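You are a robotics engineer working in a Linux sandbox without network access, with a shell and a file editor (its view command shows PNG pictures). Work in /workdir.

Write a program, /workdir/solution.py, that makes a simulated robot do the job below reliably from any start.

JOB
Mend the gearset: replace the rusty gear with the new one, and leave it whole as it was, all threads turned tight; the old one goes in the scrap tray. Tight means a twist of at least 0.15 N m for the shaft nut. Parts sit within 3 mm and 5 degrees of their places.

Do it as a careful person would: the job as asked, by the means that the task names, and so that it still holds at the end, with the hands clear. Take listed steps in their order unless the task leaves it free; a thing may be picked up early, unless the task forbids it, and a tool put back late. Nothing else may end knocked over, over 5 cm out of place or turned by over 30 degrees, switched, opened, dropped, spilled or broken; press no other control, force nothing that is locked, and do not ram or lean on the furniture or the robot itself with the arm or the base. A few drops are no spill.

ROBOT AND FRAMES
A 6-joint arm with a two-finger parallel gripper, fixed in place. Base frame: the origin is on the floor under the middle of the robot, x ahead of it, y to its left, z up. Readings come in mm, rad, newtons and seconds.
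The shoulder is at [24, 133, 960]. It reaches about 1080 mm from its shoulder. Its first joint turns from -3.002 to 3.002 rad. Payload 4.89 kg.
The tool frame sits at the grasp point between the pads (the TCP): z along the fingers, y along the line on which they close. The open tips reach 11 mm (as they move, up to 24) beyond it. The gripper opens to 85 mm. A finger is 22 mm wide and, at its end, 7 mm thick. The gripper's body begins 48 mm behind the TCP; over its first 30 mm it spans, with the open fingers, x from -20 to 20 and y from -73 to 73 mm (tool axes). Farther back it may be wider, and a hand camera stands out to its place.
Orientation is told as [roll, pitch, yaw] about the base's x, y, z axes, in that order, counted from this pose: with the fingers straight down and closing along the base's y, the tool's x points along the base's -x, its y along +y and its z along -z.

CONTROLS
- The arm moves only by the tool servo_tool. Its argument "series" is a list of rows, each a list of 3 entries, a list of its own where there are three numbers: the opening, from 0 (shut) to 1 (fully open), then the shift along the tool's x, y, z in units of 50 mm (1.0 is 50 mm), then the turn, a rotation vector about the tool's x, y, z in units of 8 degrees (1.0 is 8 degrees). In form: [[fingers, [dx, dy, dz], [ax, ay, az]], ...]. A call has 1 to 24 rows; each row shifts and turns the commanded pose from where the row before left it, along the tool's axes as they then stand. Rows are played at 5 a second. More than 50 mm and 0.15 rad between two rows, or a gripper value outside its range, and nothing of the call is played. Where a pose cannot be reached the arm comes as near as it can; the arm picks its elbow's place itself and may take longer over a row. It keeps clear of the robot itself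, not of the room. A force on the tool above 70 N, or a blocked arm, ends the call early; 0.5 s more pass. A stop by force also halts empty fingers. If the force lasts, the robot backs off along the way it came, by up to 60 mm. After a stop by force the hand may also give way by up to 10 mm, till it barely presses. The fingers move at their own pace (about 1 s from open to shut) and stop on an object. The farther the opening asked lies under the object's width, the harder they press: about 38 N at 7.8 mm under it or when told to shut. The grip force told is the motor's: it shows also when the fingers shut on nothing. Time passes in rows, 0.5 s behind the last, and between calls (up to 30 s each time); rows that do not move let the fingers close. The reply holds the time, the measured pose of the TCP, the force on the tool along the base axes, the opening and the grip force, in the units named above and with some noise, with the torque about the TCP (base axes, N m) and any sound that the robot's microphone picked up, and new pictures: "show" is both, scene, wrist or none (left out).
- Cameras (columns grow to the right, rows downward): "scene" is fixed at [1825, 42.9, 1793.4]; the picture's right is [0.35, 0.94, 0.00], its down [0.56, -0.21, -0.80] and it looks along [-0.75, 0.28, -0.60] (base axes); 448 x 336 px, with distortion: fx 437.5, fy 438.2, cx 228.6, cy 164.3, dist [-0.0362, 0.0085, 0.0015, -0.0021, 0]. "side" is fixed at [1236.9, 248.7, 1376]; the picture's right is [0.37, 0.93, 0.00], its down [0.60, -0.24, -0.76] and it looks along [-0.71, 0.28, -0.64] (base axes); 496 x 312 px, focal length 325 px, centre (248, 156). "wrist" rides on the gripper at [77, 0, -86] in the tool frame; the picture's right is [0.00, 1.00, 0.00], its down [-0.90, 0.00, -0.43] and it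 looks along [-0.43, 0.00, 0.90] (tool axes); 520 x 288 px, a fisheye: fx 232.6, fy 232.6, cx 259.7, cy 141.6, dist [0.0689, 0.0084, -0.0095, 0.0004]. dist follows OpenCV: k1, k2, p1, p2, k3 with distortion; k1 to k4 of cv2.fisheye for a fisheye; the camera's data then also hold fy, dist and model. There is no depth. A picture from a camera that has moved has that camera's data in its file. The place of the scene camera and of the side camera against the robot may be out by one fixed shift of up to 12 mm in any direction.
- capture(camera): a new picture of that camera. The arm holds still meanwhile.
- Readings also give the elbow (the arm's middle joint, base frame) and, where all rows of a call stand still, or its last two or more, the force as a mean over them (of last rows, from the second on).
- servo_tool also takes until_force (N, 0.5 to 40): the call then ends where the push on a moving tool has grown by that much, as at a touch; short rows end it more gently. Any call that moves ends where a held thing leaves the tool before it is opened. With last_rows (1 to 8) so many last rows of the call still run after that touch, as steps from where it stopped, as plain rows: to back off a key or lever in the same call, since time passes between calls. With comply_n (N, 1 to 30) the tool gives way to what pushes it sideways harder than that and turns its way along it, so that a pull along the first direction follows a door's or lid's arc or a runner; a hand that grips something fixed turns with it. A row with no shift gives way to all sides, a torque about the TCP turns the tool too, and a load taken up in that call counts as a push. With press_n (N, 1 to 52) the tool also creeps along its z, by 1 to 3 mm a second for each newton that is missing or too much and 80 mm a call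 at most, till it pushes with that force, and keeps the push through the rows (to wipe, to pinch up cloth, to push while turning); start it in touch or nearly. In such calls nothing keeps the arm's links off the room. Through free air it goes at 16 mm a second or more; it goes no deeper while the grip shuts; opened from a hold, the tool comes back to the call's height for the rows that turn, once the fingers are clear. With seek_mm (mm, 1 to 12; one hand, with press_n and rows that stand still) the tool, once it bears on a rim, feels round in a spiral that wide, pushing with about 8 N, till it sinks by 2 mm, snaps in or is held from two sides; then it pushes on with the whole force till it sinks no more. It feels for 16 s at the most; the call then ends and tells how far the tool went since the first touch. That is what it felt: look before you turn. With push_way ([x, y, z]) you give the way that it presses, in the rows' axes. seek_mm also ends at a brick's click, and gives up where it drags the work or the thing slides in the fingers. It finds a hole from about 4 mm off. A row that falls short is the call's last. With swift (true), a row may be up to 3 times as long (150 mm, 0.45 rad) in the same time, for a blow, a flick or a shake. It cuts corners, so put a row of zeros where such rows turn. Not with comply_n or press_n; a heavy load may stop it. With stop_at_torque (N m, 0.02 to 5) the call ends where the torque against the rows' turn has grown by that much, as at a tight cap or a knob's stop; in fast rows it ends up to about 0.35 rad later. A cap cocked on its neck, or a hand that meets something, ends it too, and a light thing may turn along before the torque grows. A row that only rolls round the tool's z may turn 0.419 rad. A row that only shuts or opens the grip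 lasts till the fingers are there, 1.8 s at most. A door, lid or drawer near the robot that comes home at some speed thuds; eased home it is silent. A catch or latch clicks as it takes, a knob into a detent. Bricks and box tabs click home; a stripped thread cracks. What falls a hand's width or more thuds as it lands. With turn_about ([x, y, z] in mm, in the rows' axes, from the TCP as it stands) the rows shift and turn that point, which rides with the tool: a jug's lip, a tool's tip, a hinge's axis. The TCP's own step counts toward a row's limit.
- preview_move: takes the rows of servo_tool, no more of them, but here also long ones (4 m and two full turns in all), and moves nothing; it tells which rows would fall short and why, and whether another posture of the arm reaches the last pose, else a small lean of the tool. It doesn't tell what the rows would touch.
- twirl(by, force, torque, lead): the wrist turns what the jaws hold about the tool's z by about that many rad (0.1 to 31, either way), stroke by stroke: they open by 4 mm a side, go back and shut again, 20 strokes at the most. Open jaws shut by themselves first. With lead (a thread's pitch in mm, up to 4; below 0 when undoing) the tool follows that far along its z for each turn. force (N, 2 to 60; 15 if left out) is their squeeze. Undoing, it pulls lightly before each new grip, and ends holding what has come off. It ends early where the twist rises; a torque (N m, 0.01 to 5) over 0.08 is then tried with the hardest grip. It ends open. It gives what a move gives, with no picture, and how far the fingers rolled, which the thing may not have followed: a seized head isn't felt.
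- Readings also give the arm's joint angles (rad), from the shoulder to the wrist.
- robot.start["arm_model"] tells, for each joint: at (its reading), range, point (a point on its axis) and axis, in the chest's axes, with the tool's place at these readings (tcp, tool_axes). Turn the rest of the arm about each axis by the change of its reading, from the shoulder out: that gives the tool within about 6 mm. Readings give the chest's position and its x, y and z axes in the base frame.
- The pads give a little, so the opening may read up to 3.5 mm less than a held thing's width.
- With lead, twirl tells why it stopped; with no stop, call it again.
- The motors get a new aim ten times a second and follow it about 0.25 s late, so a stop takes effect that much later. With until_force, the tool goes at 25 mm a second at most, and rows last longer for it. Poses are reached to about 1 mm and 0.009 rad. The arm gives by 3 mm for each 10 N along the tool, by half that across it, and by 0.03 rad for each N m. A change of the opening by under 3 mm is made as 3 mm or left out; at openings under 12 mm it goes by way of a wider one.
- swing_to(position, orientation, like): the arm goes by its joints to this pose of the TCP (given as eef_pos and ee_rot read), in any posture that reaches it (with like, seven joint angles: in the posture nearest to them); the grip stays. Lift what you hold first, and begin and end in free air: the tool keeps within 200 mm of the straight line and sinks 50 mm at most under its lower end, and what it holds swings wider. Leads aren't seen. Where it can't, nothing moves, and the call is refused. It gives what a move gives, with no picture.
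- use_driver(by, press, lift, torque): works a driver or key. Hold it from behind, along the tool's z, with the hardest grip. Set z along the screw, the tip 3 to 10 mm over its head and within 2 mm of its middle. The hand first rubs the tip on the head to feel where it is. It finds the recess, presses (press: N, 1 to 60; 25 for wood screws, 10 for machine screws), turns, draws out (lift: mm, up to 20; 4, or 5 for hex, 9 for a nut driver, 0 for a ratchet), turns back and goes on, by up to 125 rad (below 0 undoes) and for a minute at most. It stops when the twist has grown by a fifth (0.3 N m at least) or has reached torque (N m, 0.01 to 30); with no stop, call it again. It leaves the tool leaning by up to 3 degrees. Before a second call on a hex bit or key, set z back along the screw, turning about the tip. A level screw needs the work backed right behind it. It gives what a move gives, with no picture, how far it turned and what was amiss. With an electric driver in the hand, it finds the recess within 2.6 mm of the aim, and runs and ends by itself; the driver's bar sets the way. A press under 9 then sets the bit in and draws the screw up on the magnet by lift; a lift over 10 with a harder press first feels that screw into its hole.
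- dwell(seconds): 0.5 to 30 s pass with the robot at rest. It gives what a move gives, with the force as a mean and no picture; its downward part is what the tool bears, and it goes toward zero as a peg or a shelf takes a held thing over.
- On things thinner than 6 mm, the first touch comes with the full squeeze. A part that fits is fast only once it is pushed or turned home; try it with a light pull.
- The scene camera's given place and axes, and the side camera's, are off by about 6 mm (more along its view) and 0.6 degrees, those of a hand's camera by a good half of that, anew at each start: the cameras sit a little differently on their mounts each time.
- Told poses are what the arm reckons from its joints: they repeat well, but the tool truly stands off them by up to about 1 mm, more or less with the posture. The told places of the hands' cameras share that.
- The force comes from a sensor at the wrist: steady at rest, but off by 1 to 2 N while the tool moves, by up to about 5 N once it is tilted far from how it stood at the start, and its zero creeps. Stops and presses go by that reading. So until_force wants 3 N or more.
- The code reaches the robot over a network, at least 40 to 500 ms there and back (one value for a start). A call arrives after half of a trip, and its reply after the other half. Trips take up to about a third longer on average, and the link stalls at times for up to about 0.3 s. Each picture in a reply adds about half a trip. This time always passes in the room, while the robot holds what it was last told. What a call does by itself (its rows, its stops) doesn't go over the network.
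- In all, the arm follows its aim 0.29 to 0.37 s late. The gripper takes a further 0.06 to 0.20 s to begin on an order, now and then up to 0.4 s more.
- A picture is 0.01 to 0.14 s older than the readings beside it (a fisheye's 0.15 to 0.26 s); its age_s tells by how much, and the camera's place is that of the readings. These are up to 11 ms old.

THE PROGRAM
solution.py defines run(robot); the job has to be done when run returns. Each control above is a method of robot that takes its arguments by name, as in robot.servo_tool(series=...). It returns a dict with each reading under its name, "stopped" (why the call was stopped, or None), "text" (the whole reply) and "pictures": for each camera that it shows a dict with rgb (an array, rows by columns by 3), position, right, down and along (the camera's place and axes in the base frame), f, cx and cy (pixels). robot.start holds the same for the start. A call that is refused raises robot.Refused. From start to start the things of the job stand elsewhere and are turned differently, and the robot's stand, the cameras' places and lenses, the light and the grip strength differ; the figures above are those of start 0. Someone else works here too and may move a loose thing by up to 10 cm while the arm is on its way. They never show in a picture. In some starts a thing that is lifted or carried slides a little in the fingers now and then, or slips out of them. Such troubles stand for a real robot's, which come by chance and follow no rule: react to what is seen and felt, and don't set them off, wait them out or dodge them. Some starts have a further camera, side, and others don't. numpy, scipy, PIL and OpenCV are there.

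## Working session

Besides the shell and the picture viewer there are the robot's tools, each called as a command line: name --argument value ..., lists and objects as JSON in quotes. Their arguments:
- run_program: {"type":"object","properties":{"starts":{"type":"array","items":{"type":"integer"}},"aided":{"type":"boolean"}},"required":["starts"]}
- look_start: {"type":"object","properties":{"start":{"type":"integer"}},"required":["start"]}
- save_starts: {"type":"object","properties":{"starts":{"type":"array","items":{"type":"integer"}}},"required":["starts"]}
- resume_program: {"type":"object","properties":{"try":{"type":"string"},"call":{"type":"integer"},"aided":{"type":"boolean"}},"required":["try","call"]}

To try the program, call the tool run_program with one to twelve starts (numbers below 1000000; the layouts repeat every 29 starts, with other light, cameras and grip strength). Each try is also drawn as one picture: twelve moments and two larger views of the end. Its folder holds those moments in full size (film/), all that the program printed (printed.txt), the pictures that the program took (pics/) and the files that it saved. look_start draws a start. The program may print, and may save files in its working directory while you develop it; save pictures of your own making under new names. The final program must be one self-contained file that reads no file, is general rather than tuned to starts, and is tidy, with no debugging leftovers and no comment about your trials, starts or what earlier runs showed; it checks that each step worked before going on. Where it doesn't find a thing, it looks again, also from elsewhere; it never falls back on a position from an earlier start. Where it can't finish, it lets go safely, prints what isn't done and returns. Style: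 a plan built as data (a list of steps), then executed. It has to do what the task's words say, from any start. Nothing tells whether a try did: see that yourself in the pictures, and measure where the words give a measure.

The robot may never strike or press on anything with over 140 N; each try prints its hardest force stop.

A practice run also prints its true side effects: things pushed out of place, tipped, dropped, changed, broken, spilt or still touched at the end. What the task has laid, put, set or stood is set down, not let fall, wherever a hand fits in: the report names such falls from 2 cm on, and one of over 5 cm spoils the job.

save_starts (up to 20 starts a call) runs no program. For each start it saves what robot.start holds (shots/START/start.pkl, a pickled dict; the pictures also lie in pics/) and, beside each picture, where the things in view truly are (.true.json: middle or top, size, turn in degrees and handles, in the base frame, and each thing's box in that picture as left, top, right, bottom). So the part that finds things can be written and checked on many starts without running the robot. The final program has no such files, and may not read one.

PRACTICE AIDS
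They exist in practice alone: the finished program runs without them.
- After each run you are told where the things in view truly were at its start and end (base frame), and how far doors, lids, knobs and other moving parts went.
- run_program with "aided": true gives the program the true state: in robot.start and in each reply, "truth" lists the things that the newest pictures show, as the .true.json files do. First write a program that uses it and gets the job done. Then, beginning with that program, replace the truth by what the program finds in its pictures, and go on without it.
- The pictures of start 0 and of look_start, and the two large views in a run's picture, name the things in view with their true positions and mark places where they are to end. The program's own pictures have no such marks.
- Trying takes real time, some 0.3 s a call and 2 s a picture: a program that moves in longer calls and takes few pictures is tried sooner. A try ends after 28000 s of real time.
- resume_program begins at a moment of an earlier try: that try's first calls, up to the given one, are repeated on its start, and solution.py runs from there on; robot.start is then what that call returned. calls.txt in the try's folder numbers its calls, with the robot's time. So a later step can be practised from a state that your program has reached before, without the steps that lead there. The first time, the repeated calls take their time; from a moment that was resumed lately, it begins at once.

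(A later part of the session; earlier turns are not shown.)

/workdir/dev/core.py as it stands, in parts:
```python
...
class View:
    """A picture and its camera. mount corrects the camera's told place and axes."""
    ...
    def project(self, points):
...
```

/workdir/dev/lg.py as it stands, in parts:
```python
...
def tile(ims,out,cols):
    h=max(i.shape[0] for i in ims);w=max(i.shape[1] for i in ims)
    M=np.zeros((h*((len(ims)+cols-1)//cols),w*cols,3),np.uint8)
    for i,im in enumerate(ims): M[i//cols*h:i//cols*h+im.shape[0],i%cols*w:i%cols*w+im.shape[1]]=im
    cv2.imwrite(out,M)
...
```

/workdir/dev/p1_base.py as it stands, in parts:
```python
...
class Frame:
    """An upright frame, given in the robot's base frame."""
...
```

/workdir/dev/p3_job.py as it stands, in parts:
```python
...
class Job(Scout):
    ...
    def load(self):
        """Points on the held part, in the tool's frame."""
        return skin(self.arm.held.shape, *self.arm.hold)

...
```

View /workdir/v/a.png

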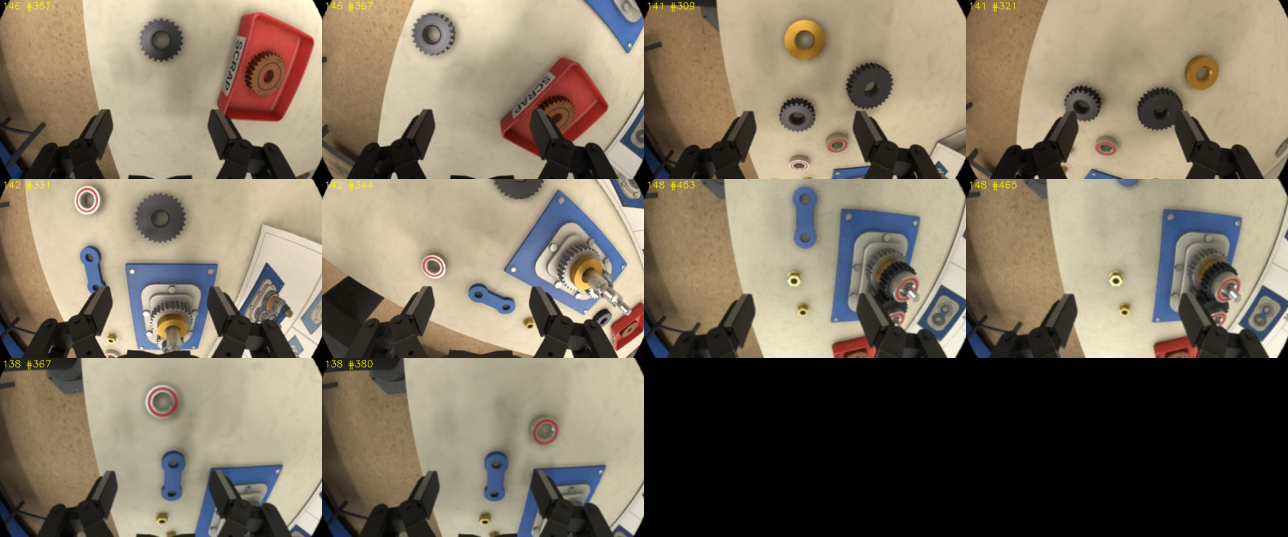

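run_program --starts '[150,151,152,153,154,155,156,157,158,159]'

```text
start 150: the program ran to its end; ended at 1745 s after 565 calls; force stops 0; side effects: none; picture: runs/024_start150/film.png
truly, at the start (base frame, mm): small silver gear middle [565.0, 640.0, 753.0], turned 0.0 degrees; new gear middle [311.0, 708.0, 728.0], turned 40.0 degrees; brass synchro ring middle [515.0, 640.0, 767.0], turned 0.0 degrees; large black gear middle [565.0, 640.0, 781.0], turned 0.0 degrees; small black gear middle [515.0, 640.0, 781.0], turned 0.0 degrees; ball bearing middle [515.0, 640.0, 795.0], turned 0.0 degrees; ball bearing middle [565.0, 640.0, 795.0], turned 0.0 degrees; bridge plate middle [540.0, 640.0, 805.0], turned 0.0 degrees; shaft nut middle [515.0, 640.0, 816.0], turned 0.0 degrees; shaft nut middle [565.0, 640.0, 816.0], turned 0.0 degrees; rusty gear middle [515.0, 640.0, 753.0], turned 0.0 degrees; scrap top [746.0, 617.0, 724.0], turned -32.0 degrees
truly, at the end (base frame, mm): small silver gear middle [565.0, 640.0, 753.0], turned 0.0 degrees; new gear middle [515.0, 640.0, 753.0], turned 1.0 degrees; brass synchro ring middle [515.0, 640.0, 767.0], turned -29.0 degrees; large black gear middle [565.0, 640.0, 781.0], turned 38.0 degrees; small black gear middle [515.0, 640.0, 781.0], turned -63.0 degrees; ball bearing middle [515.0, 640.0, 795.0], turned 0.0 degrees; ball bearing middle [565.0, 640.0, 795.0], turned 0.0 degrees; bridge plate middle [541.0, 641.0, 805.0], turned 0.0 degrees; shaft nut middle [515.0, 640.0, 816.0], turned -146.0 degrees; shaft nut middle [565.0, 640.0, 816.0], turned -156.0 degrees; rusty gear middle [750.0, 619.0, 732.0], turned 60.0 degrees; scrap top [746.0, 617.0, 724.0], turned -32.0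 degrees; scrap tray middle [746.0, 617.0, 735.0], turned -32.0 degrees; gearset leaflet middle [523.0, 908.0, 853.0], turned 9.0 degrees
Trouble: the fingers did not get hold of the small black gear.
The gearset is mended.

start 151: the program ran to its end; ended at 1832 s after 629 calls; force stops 0; side effects: none; picture: runs/024_start151/film.png
truly, at the start (base frame, mm): small silver gear middle [565.0, 540.0, 753.0], turned 0.0 degrees; new gear middle [309.0, 589.0, 728.0], turned -92.0 degrees; brass synchro ring middle [515.0, 540.0, 767.0], turned 0.0 degrees; large black gear middle [565.0, 540.0, 781.0], turned 0.0 degrees; small black gear middle [515.0, 540.0, 781.0], turned 0.0 degrees; ball bearing middle [515.0, 540.0, 795.0], turned 0.0 degrees; ball bearing middle [565.0, 540.0, 795.0], turned 0.0 degrees; bridge plate middle [540.0, 540.0, 805.0], turned 0.0 degrees; shaft nut middle [515.0, 540.0, 816.0], turned 0.0 degrees; shaft nut middle [565.0, 540.0, 816.0], turned 0.0 degrees; rusty gear middle [515.0, 540.0, 753.0], turned 0.0 degrees; scrap top [809.0, 433.0, 724.0], turned -17.0 degrees
truly, at the end (base frame, mm): small silver gear middle [565.0, 540.0, 753.0], turned 0.0 degrees; new gear middle [515.0, 540.0, 753.0], turned 150.0 degrees; brass synchro ring middle [515.0, 540.0, 767.0], turned -15.0 degrees; large black gear middle [565.0, 540.0, 781.0], turned -38.0 degrees; small black gear middle [515.0, 540.0, 781.0], turned 0.0 degrees; ball bearing middle [515.0, 540.0, 795.0], turned -109.0 degrees; ball bearing middle [565.0, 540.0, 795.0], turned 0.0 degrees; bridge plate middle [540.0, 540.0, 805.0], turned -1.0 degrees; shaft nut middle [515.0, 540.0, 816.0], turned 157.0 degrees; shaft nut middle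 [565.0, 540.0, 816.0], turned -154.0 degrees; rusty gear middle [810.0, 433.0, 732.0], turned 72.0 degrees; scrap top [809.0, 433.0, 724.0], turned -17.0 degrees; gearset leaflet middle [562.0, 736.0, 853.0], turned 0.0 degrees; scrap tray middle [809.0, 433.0, 735.0], turned -17.0 degrees
Trouble: the fingers did not get hold of the synchro ring.
Trouble: the first bearing left the fingers.
Trouble: the fingers did not get hold of the first bearing.
The gearset is mended.

start 152: the program ran to its end; ended at 1740 s after 534 calls; force stops 0; side effects: none; picture: runs/024_start152/film.png
truly, at the start (base frame, mm): small silver gear middle [565.0, 490.0, 753.0], turned 0.0 degrees; new gear middle [316.0, 636.0, 728.0], turned -170.0 degrees; brass synchro ring middle [515.0, 490.0, 767.0], turned 0.0 degrees; large black gear middle [565.0, 490.0, 781.0], turned 0.0 degrees; small black gear middle [515.0, 490.0, 781.0], turned 0.0 degrees; ball bearing middle [515.0, 490.0, 795.0], turned 0.0 degrees; ball bearing middle [565.0, 490.0, 795.0], turned 0.0 degrees; bridge plate middle [540.0, 490.0, 805.0], turned 0.0 degrees; shaft nut middle [515.0, 490.0, 816.0], turned 0.0 degrees; shaft nut middle [565.0, 490.0, 816.0], turned 0.0 degrees; rusty gear middle [515.0, 490.0, 753.0], turned 0.0 degrees; scrap top [813.0, 417.0, 724.0], turned 8.0 degrees; water pump pliers middle [111.0, 869.0, 728.0], turned -10.0 degrees
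truly, at the end (base frame, mm): small silver gear middle [565.0, 490.0, 753.0], turned 0.0 degrees; new gear middle [515.0, 490.0, 753.0], turned -149.0 degrees; brass synchro ring middle [515.0, 490.0, 767.0], turned 0.0 degrees; large black gear middle [565.0, 490.0, 781.0], turned -52.0 degrees; small black gear middle [515.0, 490.0, 781.0], turned 16.0 degrees; ball bearing middle [515.0, 490.0, 795.0], turned 0.0 degrees; ball bearing middle [565.0, 490.0, 795.0], turned 0.0 degrees; bridge plate middle [540.0, 489.0, 805.0], turned 0.0 degrees; shaft nut middle [515.0, 490.0, 816.0], turned -151.0 degrees; shaft nut middle [565.0, 490.0, 816.0], turned -159.0 degrees; rusty gear middle [815.0, 416.0, 732.0], turned 100.0 degrees; scrap top [813.0, 417.0, 724.0], turned 8.0 degrees; scrap tray middle [813.0, 417.0, 735.0], turned 8.0 degrees; gearset leaflet middle [627.0, 770.0, 853.0], turned 9.0 degrees
The gearset is mended.

start 153: the program ran to its end; ended at 1728 s after 529 calls; force stops 0; side effects: none; picture: runs/024_start153/film.png
truly, at the start (base frame, mm): small silver gear middle [640.0, -18.0, 753.0], turned -45.0 degrees; new gear middle [401.0, 106.0, 728.0], turned 50.0 degrees; brass synchro ring middle [605.0, 18.0, 767.0], turned -45.0 degrees; large black gear middle [640.0, -18.0, 781.0], turned -45.0 degrees; small black gear middle [605.0, 18.0, 781.0], turned -45.0 degrees; ball bearing middle [605.0, 18.0, 795.0], turned -45.0 degrees; ball bearing middle [640.0, -18.0, 795.0], turned -45.0 degrees; bridge plate middle [622.0, 0.0, 805.0], turned -45.0 degrees; shaft nut middle [605.0, 18.0, 816.0], turned -45.0 degrees; shaft nut middle [640.0, -18.0, 816.0], turned -45.0 degrees; rusty gear middle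 [605.0, 18.0, 753.0], turned -45.0 degrees; scrap top [717.0, -228.0, 724.0], turned -66.0 degrees
truly, at the end (base frame, mm): small silver gear middle [640.0, -18.0, 753.0], turned -45.0 degrees; new gear middle [604.0, 18.0, 753.0], turned 56.0 degrees; brass synchro ring middle [605.0, 17.0, 767.0], turned -30.0 degrees; large black gear middle [640.0, -18.0, 781.0], turned 6.0 degrees; small black gear middle [605.0, 17.0, 781.0], turned -45.0 degrees; ball bearing middle [605.0, 17.0, 795.0], turned -45.0 degrees; ball bearing middle [640.0, -18.0, 795.0], turned -60.0 degrees; bridge plate middle [621.0, 1.0, 805.0], turned -45.0 degrees; shaft nut middle [605.0, 18.0, 816.0], turned 171.0 degrees; shaft nut middle [640.0, -18.0, 816.0], turned 161.0 degrees; rusty gear middle [720.0, -228.0, 732.0], turned 23.0 degrees; scrap top [717.0, -228.0, 724.0], turned -66.0 degrees; scrap tray middle [717.0, -228.0, 735.0], turned -66.0 degrees; gearset leaflet middle [806.0, 202.0, 853.0], turned -35.0 degrees
The gearset is mended.

start 154: the program ran to its end; ended at 2028 s after 654 calls; force stops 0; side effects: none; picture: runs/024_start154/film.png
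truly, at the start (base frame, mm): small silver gear middle [465.0, 490.0, 753.0], turned 0.0 degrees; new gear middle [224.0, 399.0, 728.0], turned 136.0 degrees; brass synchro ring middle [415.0, 490.0, 767.0], turned 0.0 degrees; large black gear middle [465.0, 490.0, 781.0], turned 0.0 degrees; small black gear middle [415.0, 490.0, 781.0], turned 0.0 degrees; ball bearing middle [415.0, 490.0, 795.0], turned 0.0 degrees; ball bearing middle [465.0, 490.0, 795.0], turned 0.0 degrees; bridge plate middle [440.0, 490.0, 805.0], turned 0.0 degrees; shaft nut middle [415.0, 490.0, 816.0], turned 0.0 degrees; shaft nut middle [465.0, 490.0, 816.0], turned 0.0 degrees; rusty gear middle [415.0, 490.0, 753.0], turned 0.0 degrees; scrap top [607.0, 398.0, 724.0], turned 30.0 degrees; gearset leaflet middle [433.0, 712.0, 853.0], turned -6.0 degrees
truly, at the end (base frame, mm): small silver gear middle [465.0, 490.0, 753.0], turned 0.0 degrees; new gear middle [415.0, 490.0, 753.0], turned 62.0 degrees; brass synchro ring middle [415.0, 490.0, 767.0], turned 6.0 degrees; large black gear middle [465.0, 490.0, 781.0], turned -1.0 degrees; small black gear middle [415.0, 490.0, 781.0], turned -3.0 degrees; ball bearing middle [415.0, 490.0, 795.0], turned 0.0 degrees; ball bearing middle [465.0, 490.0, 795.0], turned -1.0 degrees; bridge plate middle [440.0, 490.0, 805.0], turned 0.0 degrees; shaft nut middle [415.0, 490.0, 816.0], turned -153.0 degrees; shaft nut middle [465.0, 490.0, 816.0], turned -163.0 degrees; rusty gear middle [610.0, 398.0, 732.0], turned 120.0 degrees; scrap top [607.0, 398.0, 724.0], turned 30.0 degrees; scrap tray middle [607.0, 398.0, 735.0], turned 30.0 degrees; gearset leaflet middle [433.0, 712.0, 853.0], turned -6.0 degrees
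Trouble: the new gear left the fingers.
Trouble: the synchro ring left the fingers.
The gearset is mended.

start 155: the program ran to its end; ended at 1638 s after 526 calls; force stops 0; side effects: none; picture: runs/024_start155/film.png
truly, at the start (base frame, mm): small silver gear middle [515.0, 490.0, 753.0], turned 0.0 degrees; new gear middle [284.0, 628.0, 728.0], turned -16.0 degrees; brass synchro ring middle [465.0, 490.0, 767.0], turned 0.0 degrees; large black gear middle [515.0, 490.0, 781.0], turned 0.0 degrees; small black gear middle [465.0, 490.0, 781.0], turned 0.0 degrees; ball bearing middle [465.0, 490.0, 795.0], turned 0.0 degrees; ball bearing middle [515.0, 490.0, 795.0], turned 0.0 degrees; bridge plate middle [490.0, 490.0, 805.0], turned 0.0 degrees; shaft nut middle [465.0, 490.0, 816.0], turned 0.0 degrees; shaft nut middle [515.0, 490.0, 816.0], turned 0.0 degrees; rusty gear middle [465.0, 490.0, 753.0], turned 0.0 degrees; scrap top [766.0, 403.0, 724.0], turned -7.0 degrees
truly, at the end (base frame, mm): small silver gear middle [515.0, 490.0, 753.0], turned 0.0 degrees; new gear middle [465.0, 490.0, 753.0], turned 24.0 degrees; brass synchro ring middle [465.0, 490.0, 767.0], turned 0.0 degrees; large black gear middle [515.0, 490.0, 781.0], turned -26.0 degrees; small black gear middle [465.0, 490.0, 781.0], turned 32.0 degrees; ball bearing middle [465.0, 490.0, 795.0], turned 0.0 degrees; ball bearing middle [515.0, 490.0, 795.0], turned -60.0 degrees; bridge plate middle [491.0, 490.0, 805.0], turned 0.0 degrees; shaft nut middle [465.0, 490.0, 816.0], turned 157.0 degrees; shaft nut middle [515.0, 490.0, 816.0], turned -158.0 degrees; rusty gear middle [768.0, 402.0, 732.0], turned 84.0 degrees; scrap top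 [766.0, 403.0, 724.0], turned -7.0 degrees; gearset leaflet middle [609.0, 707.0, 853.0], turned 12.0 degrees; scrap tray middle [766.0, 403.0, 735.0], turned -7.0 degrees
The gearset is mended.

start 156: the program ran to its end; ended at 1733 s after 554 calls; force stops 0; side effects: none; picture: runs/024_start156/film.png
truly, at the start (base frame, mm): small silver gear middle [18.0, 781.0, 753.0], turned 45.0 degrees; new gear middle [4.0, 563.0, 728.0], turned -67.0 degrees; brass synchro ring middle [-18.0, 746.0, 767.0], turned 45.0 degrees; large black gear middle [18.0, 781.0, 781.0], turned 45.0 degrees; small black gear middle [-18.0, 746.0, 781.0], turned 45.0 degrees; ball bearing middle [-18.0, 746.0, 795.0], turned 45.0 degrees; ball bearing middle [18.0, 781.0, 795.0], turned 45.0 degrees; bridge plate middle [0.0, 764.0, 805.0], turned 45.0 degrees; shaft nut middle [-18.0, 746.0, 816.0], turned 45.0 degrees; shaft nut middle [18.0, 781.0, 816.0], turned 45.0 degrees; rusty gear middle [-18.0, 746.0, 753.0], turned 45.0 degrees; scrap top [61.0, 970.0, 724.0], turned 29.0 degrees
truly, at the end (base frame, mm): small silver gear middle [18.0, 781.0, 753.0], turned 45.0 degrees; new gear middle [-18.0, 746.0, 753.0], turned -63.0 degrees; brass synchro ring middle [-18.0, 746.0, 767.0], turned 54.0 degrees; large black gear middle [18.0, 781.0, 781.0], turned 83.0 degrees; small black gear middle [-17.0, 746.0, 781.0], turned 45.0 degrees; ball bearing middle [-18.0, 746.0, 795.0], turned 45.0 degrees; ball bearing middle [18.0, 782.0, 795.0], turned 60.0 degrees; bridge plate middle [0.0, 765.0, 805.0], turned 45.0 degrees; shaft nut middle [-18.0, 746.0, 816.0], turned -98.0 degrees; shaft nut middle [18.0, 781.0, 816.0], turned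 -45.0 degrees; rusty gear middle [62.0, 975.0, 732.0], turned 121.0 degrees; scrap top [61.0, 970.0, 724.0], turned 29.0 degrees; scrap tray middle [61.0, 970.0, 735.0], turned 29.0 degrees
The gearset is mended.

start 157: the program ran to its end; ended at 1944 s after 657 calls; force stops 0; side effects: none; picture: runs/024_start157/film.png
truly, at the start (base frame, mm): small silver gear middle [590.0, -465.0, 753.0], turned -90.0 degrees; new gear middle [733.0, -272.0, 728.0], turned 70.0 degrees; brass synchro ring middle [590.0, -415.0, 767.0], turned -90.0 degrees; large black gear middle [590.0, -465.0, 781.0], turned -90.0 degrees; small black gear middle [590.0, -415.0, 781.0], turned -90.0 degrees; ball bearing middle [590.0, -415.0, 795.0], turned -90.0 degrees; ball bearing middle [590.0, -465.0, 795.0], turned -90.0 degrees; bridge plate middle [590.0, -440.0, 805.0], turned -90.0 degrees; shaft nut middle [590.0, -415.0, 816.0], turned -90.0 degrees; shaft nut middle [590.0, -465.0, 816.0], turned -90.0 degrees; rusty gear middle [590.0, -415.0, 753.0], turned -90.0 degrees; scrap top [539.0, -670.0, 724.0], turned -113.0 degrees
truly, at the end (base frame, mm): small silver gear middle [590.0, -465.0, 753.0], turned -90.0 degrees; new gear middle [590.0, -415.0, 753.0], turned 51.0 degrees; large black gear middle [590.0, -465.0, 781.0], turned -90.0 degrees; small black gear middle [590.0, -415.0, 781.0], turned -123.0 degrees; ball bearing middle [590.0, -415.0, 795.0], turned -90.0 degrees; ball bearing middle [590.0, -465.0, 795.0], turned -90.0 degrees; bridge plate middle [591.0, -440.0, 805.0], turned -90.0 degrees; shaft nut middle [590.0, -415.0, 816.0], turned 124.0 degrees; shaft nut middle [590.0, -465.0, 816.0], turned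 102.0 degrees; rusty gear middle [540.0, -671.0, 732.0], turned -22.0 degrees; scrap top [539.0, -670.0, 724.0], turned -113.0 degrees; scrap tray middle [539.0, -670.0, 735.0], turned -113.0 degrees
Trouble: the new gear left the fingers.
Trouble: the synchro ring left the fingers.
The gearset is mended.

start 158: the program ran to its end; ended at 1689 s after 524 calls; force stops 0; side effects: none; picture: runs/024_start158/film.png
truly, at the start (base frame, mm): small silver gear middle [465.0, 490.0, 753.0], turned 0.0 degrees; new gear middle [83.0, 522.0, 728.0], turned 60.0 degrees; brass synchro ring middle [415.0, 490.0, 767.0], turned 0.0 degrees; large black gear middle [465.0, 490.0, 781.0], turned 0.0 degrees; small black gear middle [415.0, 490.0, 781.0], turned 0.0 degrees; ball bearing middle [415.0, 490.0, 795.0], turned 0.0 degrees; ball bearing middle [465.0, 490.0, 795.0], turned 0.0 degrees; bridge plate middle [440.0, 490.0, 805.0], turned 0.0 degrees; shaft nut middle [415.0, 490.0, 816.0], turned 0.0 degrees; shaft nut middle [465.0, 490.0, 816.0], turned 0.0 degrees; rusty gear middle [415.0, 490.0, 753.0], turned 0.0 degrees; scrap top [628.0, 484.0, 724.0], turned 3.0 degrees
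truly, at the end (base frame, mm): small silver gear middle [465.0, 490.0, 753.0], turned 0.0 degrees; new gear middle [415.0, 490.0, 753.0], turned 87.0 degrees; brass synchro ring middle [415.0, 490.0, 767.0], turned -4.0 degrees; large black gear middle [465.0, 490.0, 781.0], turned 64.0 degrees; small black gear middle [415.0, 491.0, 781.0], turned 0.0 degrees; ball bearing middle [415.0, 491.0, 795.0], turned 0.0 degrees; ball bearing middle [465.0, 491.0, 795.0], turned 0.0 degrees; bridge plate middle [439.0, 491.0, 805.0], turned 0.0 degrees; shaft nut middle [415.0, 490.0, 816.0], turned -147.0 degrees; shaft nut middle [465.0, 490.0, 816.0], turned -160.0 degrees; rusty gear middle [631.0, 485.0, 732.0], turned 92.0 degrees; scrap top [628.0, 484.0, 724.0], turned 3.0 degrees; scrap tray middle [628.0, 484.0, 735.0], turned 3.0 degrees; gearset leaflet middle [491.0, 751.0, 853.0], turned -17.0 degrees
The gearset is mended.

start 159: the program ran to its end; ended at 1856 s after 579 calls; force stops 0; side effects: none; picture: runs/024_start159/film.png
truly, at the start (base frame, mm): small silver gear middle [817.0, 18.0, 753.0], turned -45.0 degrees; new gear middle [667.0, 104.0, 728.0], turned -113.0 degrees; brass synchro ring middle [781.0, 53.0, 767.0], turned -45.0 degrees; large black gear middle [817.0, 18.0, 781.0], turned -45.0 degrees; small black gear middle [781.0, 53.0, 781.0], turned -45.0 degrees; ball bearing middle [781.0, 53.0, 795.0], turned -45.0 degrees; ball bearing middle [817.0, 18.0, 795.0], turned -45.0 degrees; bridge plate middle [799.0, 35.0, 805.0], turned -45.0 degrees; shaft nut middle [781.0, 53.0, 816.0], turned -45.0 degrees; shaft nut middle [817.0, 18.0, 816.0], turned -45.0 degrees; rusty gear middle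 [781.0, 53.0, 753.0], turned -45.0 degrees; scrap top [927.0, -118.0, 724.0], turned -41.0 degrees; gearset leaflet middle [898.0, 219.0, 853.0], turned -39.0 degrees
truly, at the end (base frame, mm): small silver gear middle [817.0, 18.0, 753.0], turned -45.0 degrees; new gear middle [781.0, 53.0, 753.0], turned 179.0 degrees; brass synchro ring middle [782.0, 53.0, 767.0], turned -45.0 degrees; large black gear middle [817.0, 17.0, 781.0], turned 19.0 degrees; small black gear middle [782.0, 53.0, 781.0], turned -12.0 degrees; ball bearing middle [782.0, 53.0, 795.0], turned -45.0 degrees; ball bearing middle [817.0, 18.0, 795.0], turned -45.0 degrees; bridge plate middle [800.0, 35.0, 805.0], turned -45.0 degrees; shaft nut middle [781.0, 53.0, 816.0], turned 140.0 degrees; shaft nut middle [817.0, 17.0, 816.0], turned 166.0 degrees; rusty gear middle [926.0, -120.0, 732.0], turned 51.0 degrees; scrap top [927.0, -118.0, 724.0], turned -41.0 degrees; gearset leaflet middle [898.0, 219.0, 853.0], turned -39.0 degrees; scrap tray middle [927.0, -118.0, 735.0], turned -41.0 degrees
Trouble: the base plate's edges do not fit.
The gearset is mended.
```

```bash
cd /workdir && cmp solution.py runs/024_start157/solution.py && echo "same file as run" && ls runs/024_start157/film && ls runs/024_start157/pics | tail -30 | grep png && cd dev && python3 lint.py && grep -nE "open\(|pickle|truth|import os|start [0-9]|trial|debug" ../solution.py
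```

```text
same file as run
00_0s.png
01_28s.png
02_66s.png
03_90s.png
04_252s.png
05_403s.png
06_638s.png
07_788s.png
08_1080s.png
09_1331s.png
10_1759s.png
11_1944s.png
445_wrist.png
449_wrist.png
467_wrist.png
471_wrist.png
475_wrist.png
499_wrist.png
524_wrist.png
546_wrist.png
575_wrist.png
604_wrist.png
626_wrist.png
654_wrist.png
699_wrist.png
702_wrist.png
707_wrist.png
583:        trial, errors = values + step * units, []
585:            view.remount(trial[4:10])
586:            points, normals = plate_outline(trial[:4], view)
591:            errors.append(across[sound] - trial[10])
592:        return np.concatenate(errors + [0.5 * (trial - prior) / doubt])
```

View /workdir/runs/024_start157/film.png

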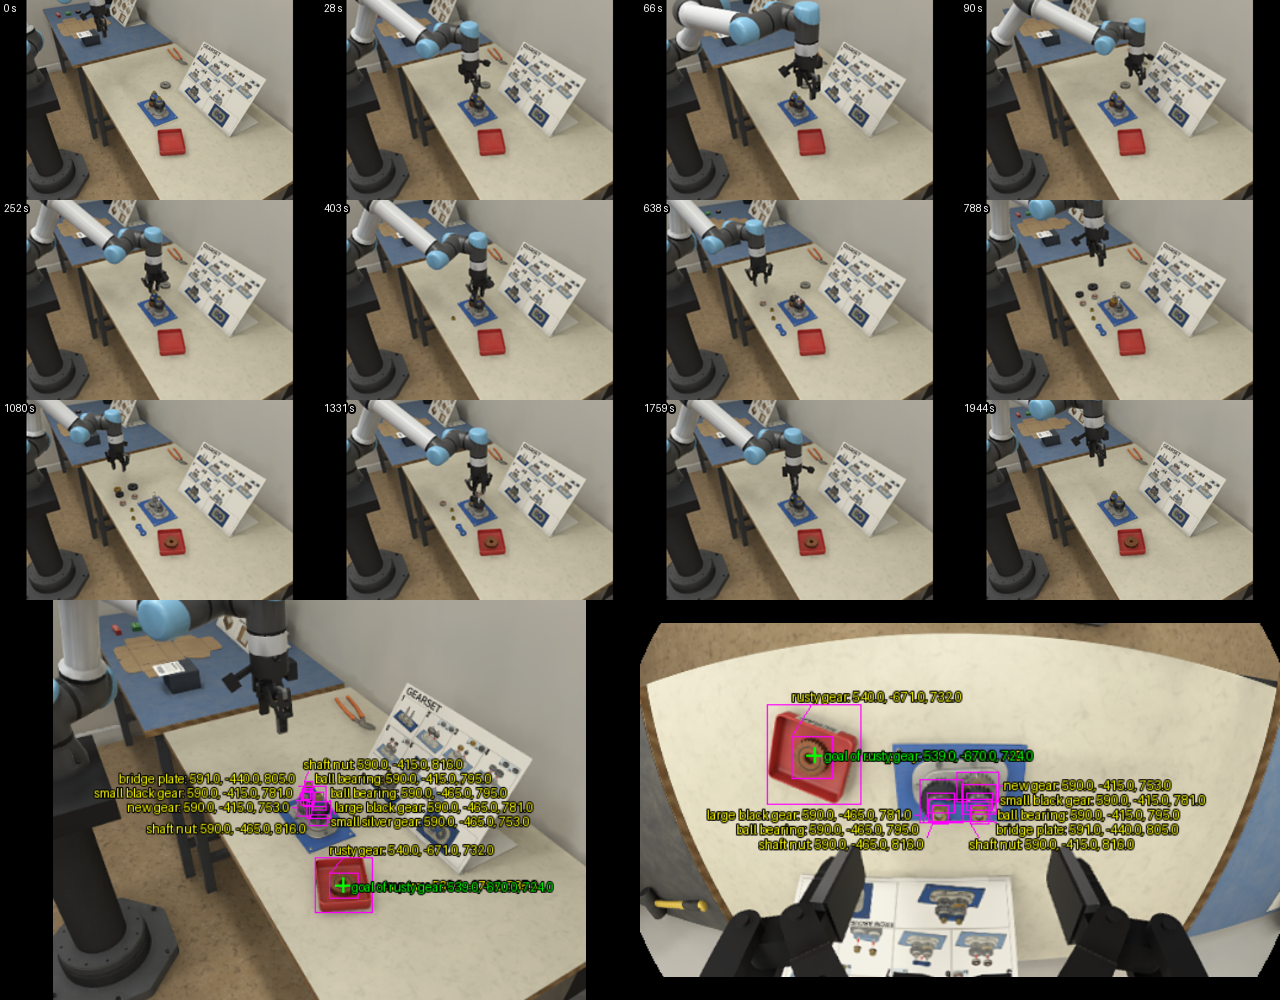

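```bash
cd /workdir/dev && python3 - <<'P'
from lg import *
import json
ims=[]
for n in (467,475,499,524,546,575,604,654):
    f=f'/workdir/runs/024_start157/pics/{n:03d}_wrist'
    im=cv2.imread(f+'.png'); j=json.load(open(f+'.json')); j['rgb']=im[...,::-1]
    v=View(j,Frame()); u=v.project(np.array([590.,-415,767]))
    if not(0<u[0]<520 and 0<u[1]<288): print(n,'not in view'); continue
    c=cv2.getRectSubPix(im,(110,110),(float(u[0]),float(u[1]))); c=cv2.resize(c,None,fx=2.8,fy=2.8,interpolation=cv2.INTER_CUBIC)
    cv2.putText(c,str(n),(3,14),0,.5,(0,255,255)); ims.append(c)
tile(ims,'../v/ring157.png',4)
P
```

```text
467 not in view
475 not in view
499 not in view
604 not in view
```

View /workdir/v/ring157.png

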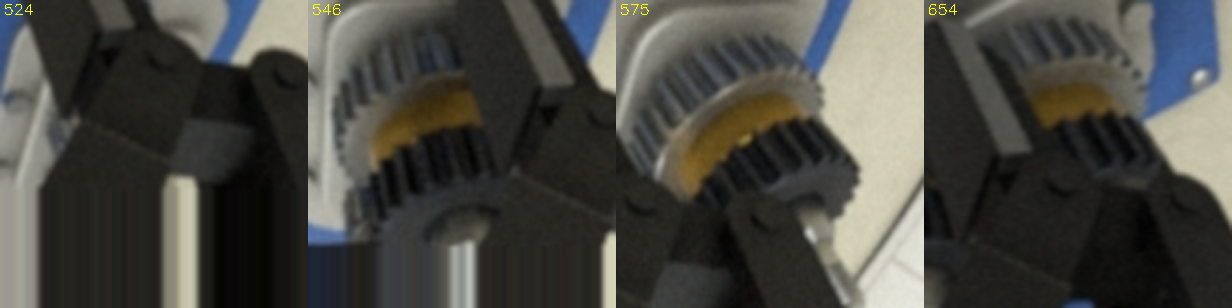

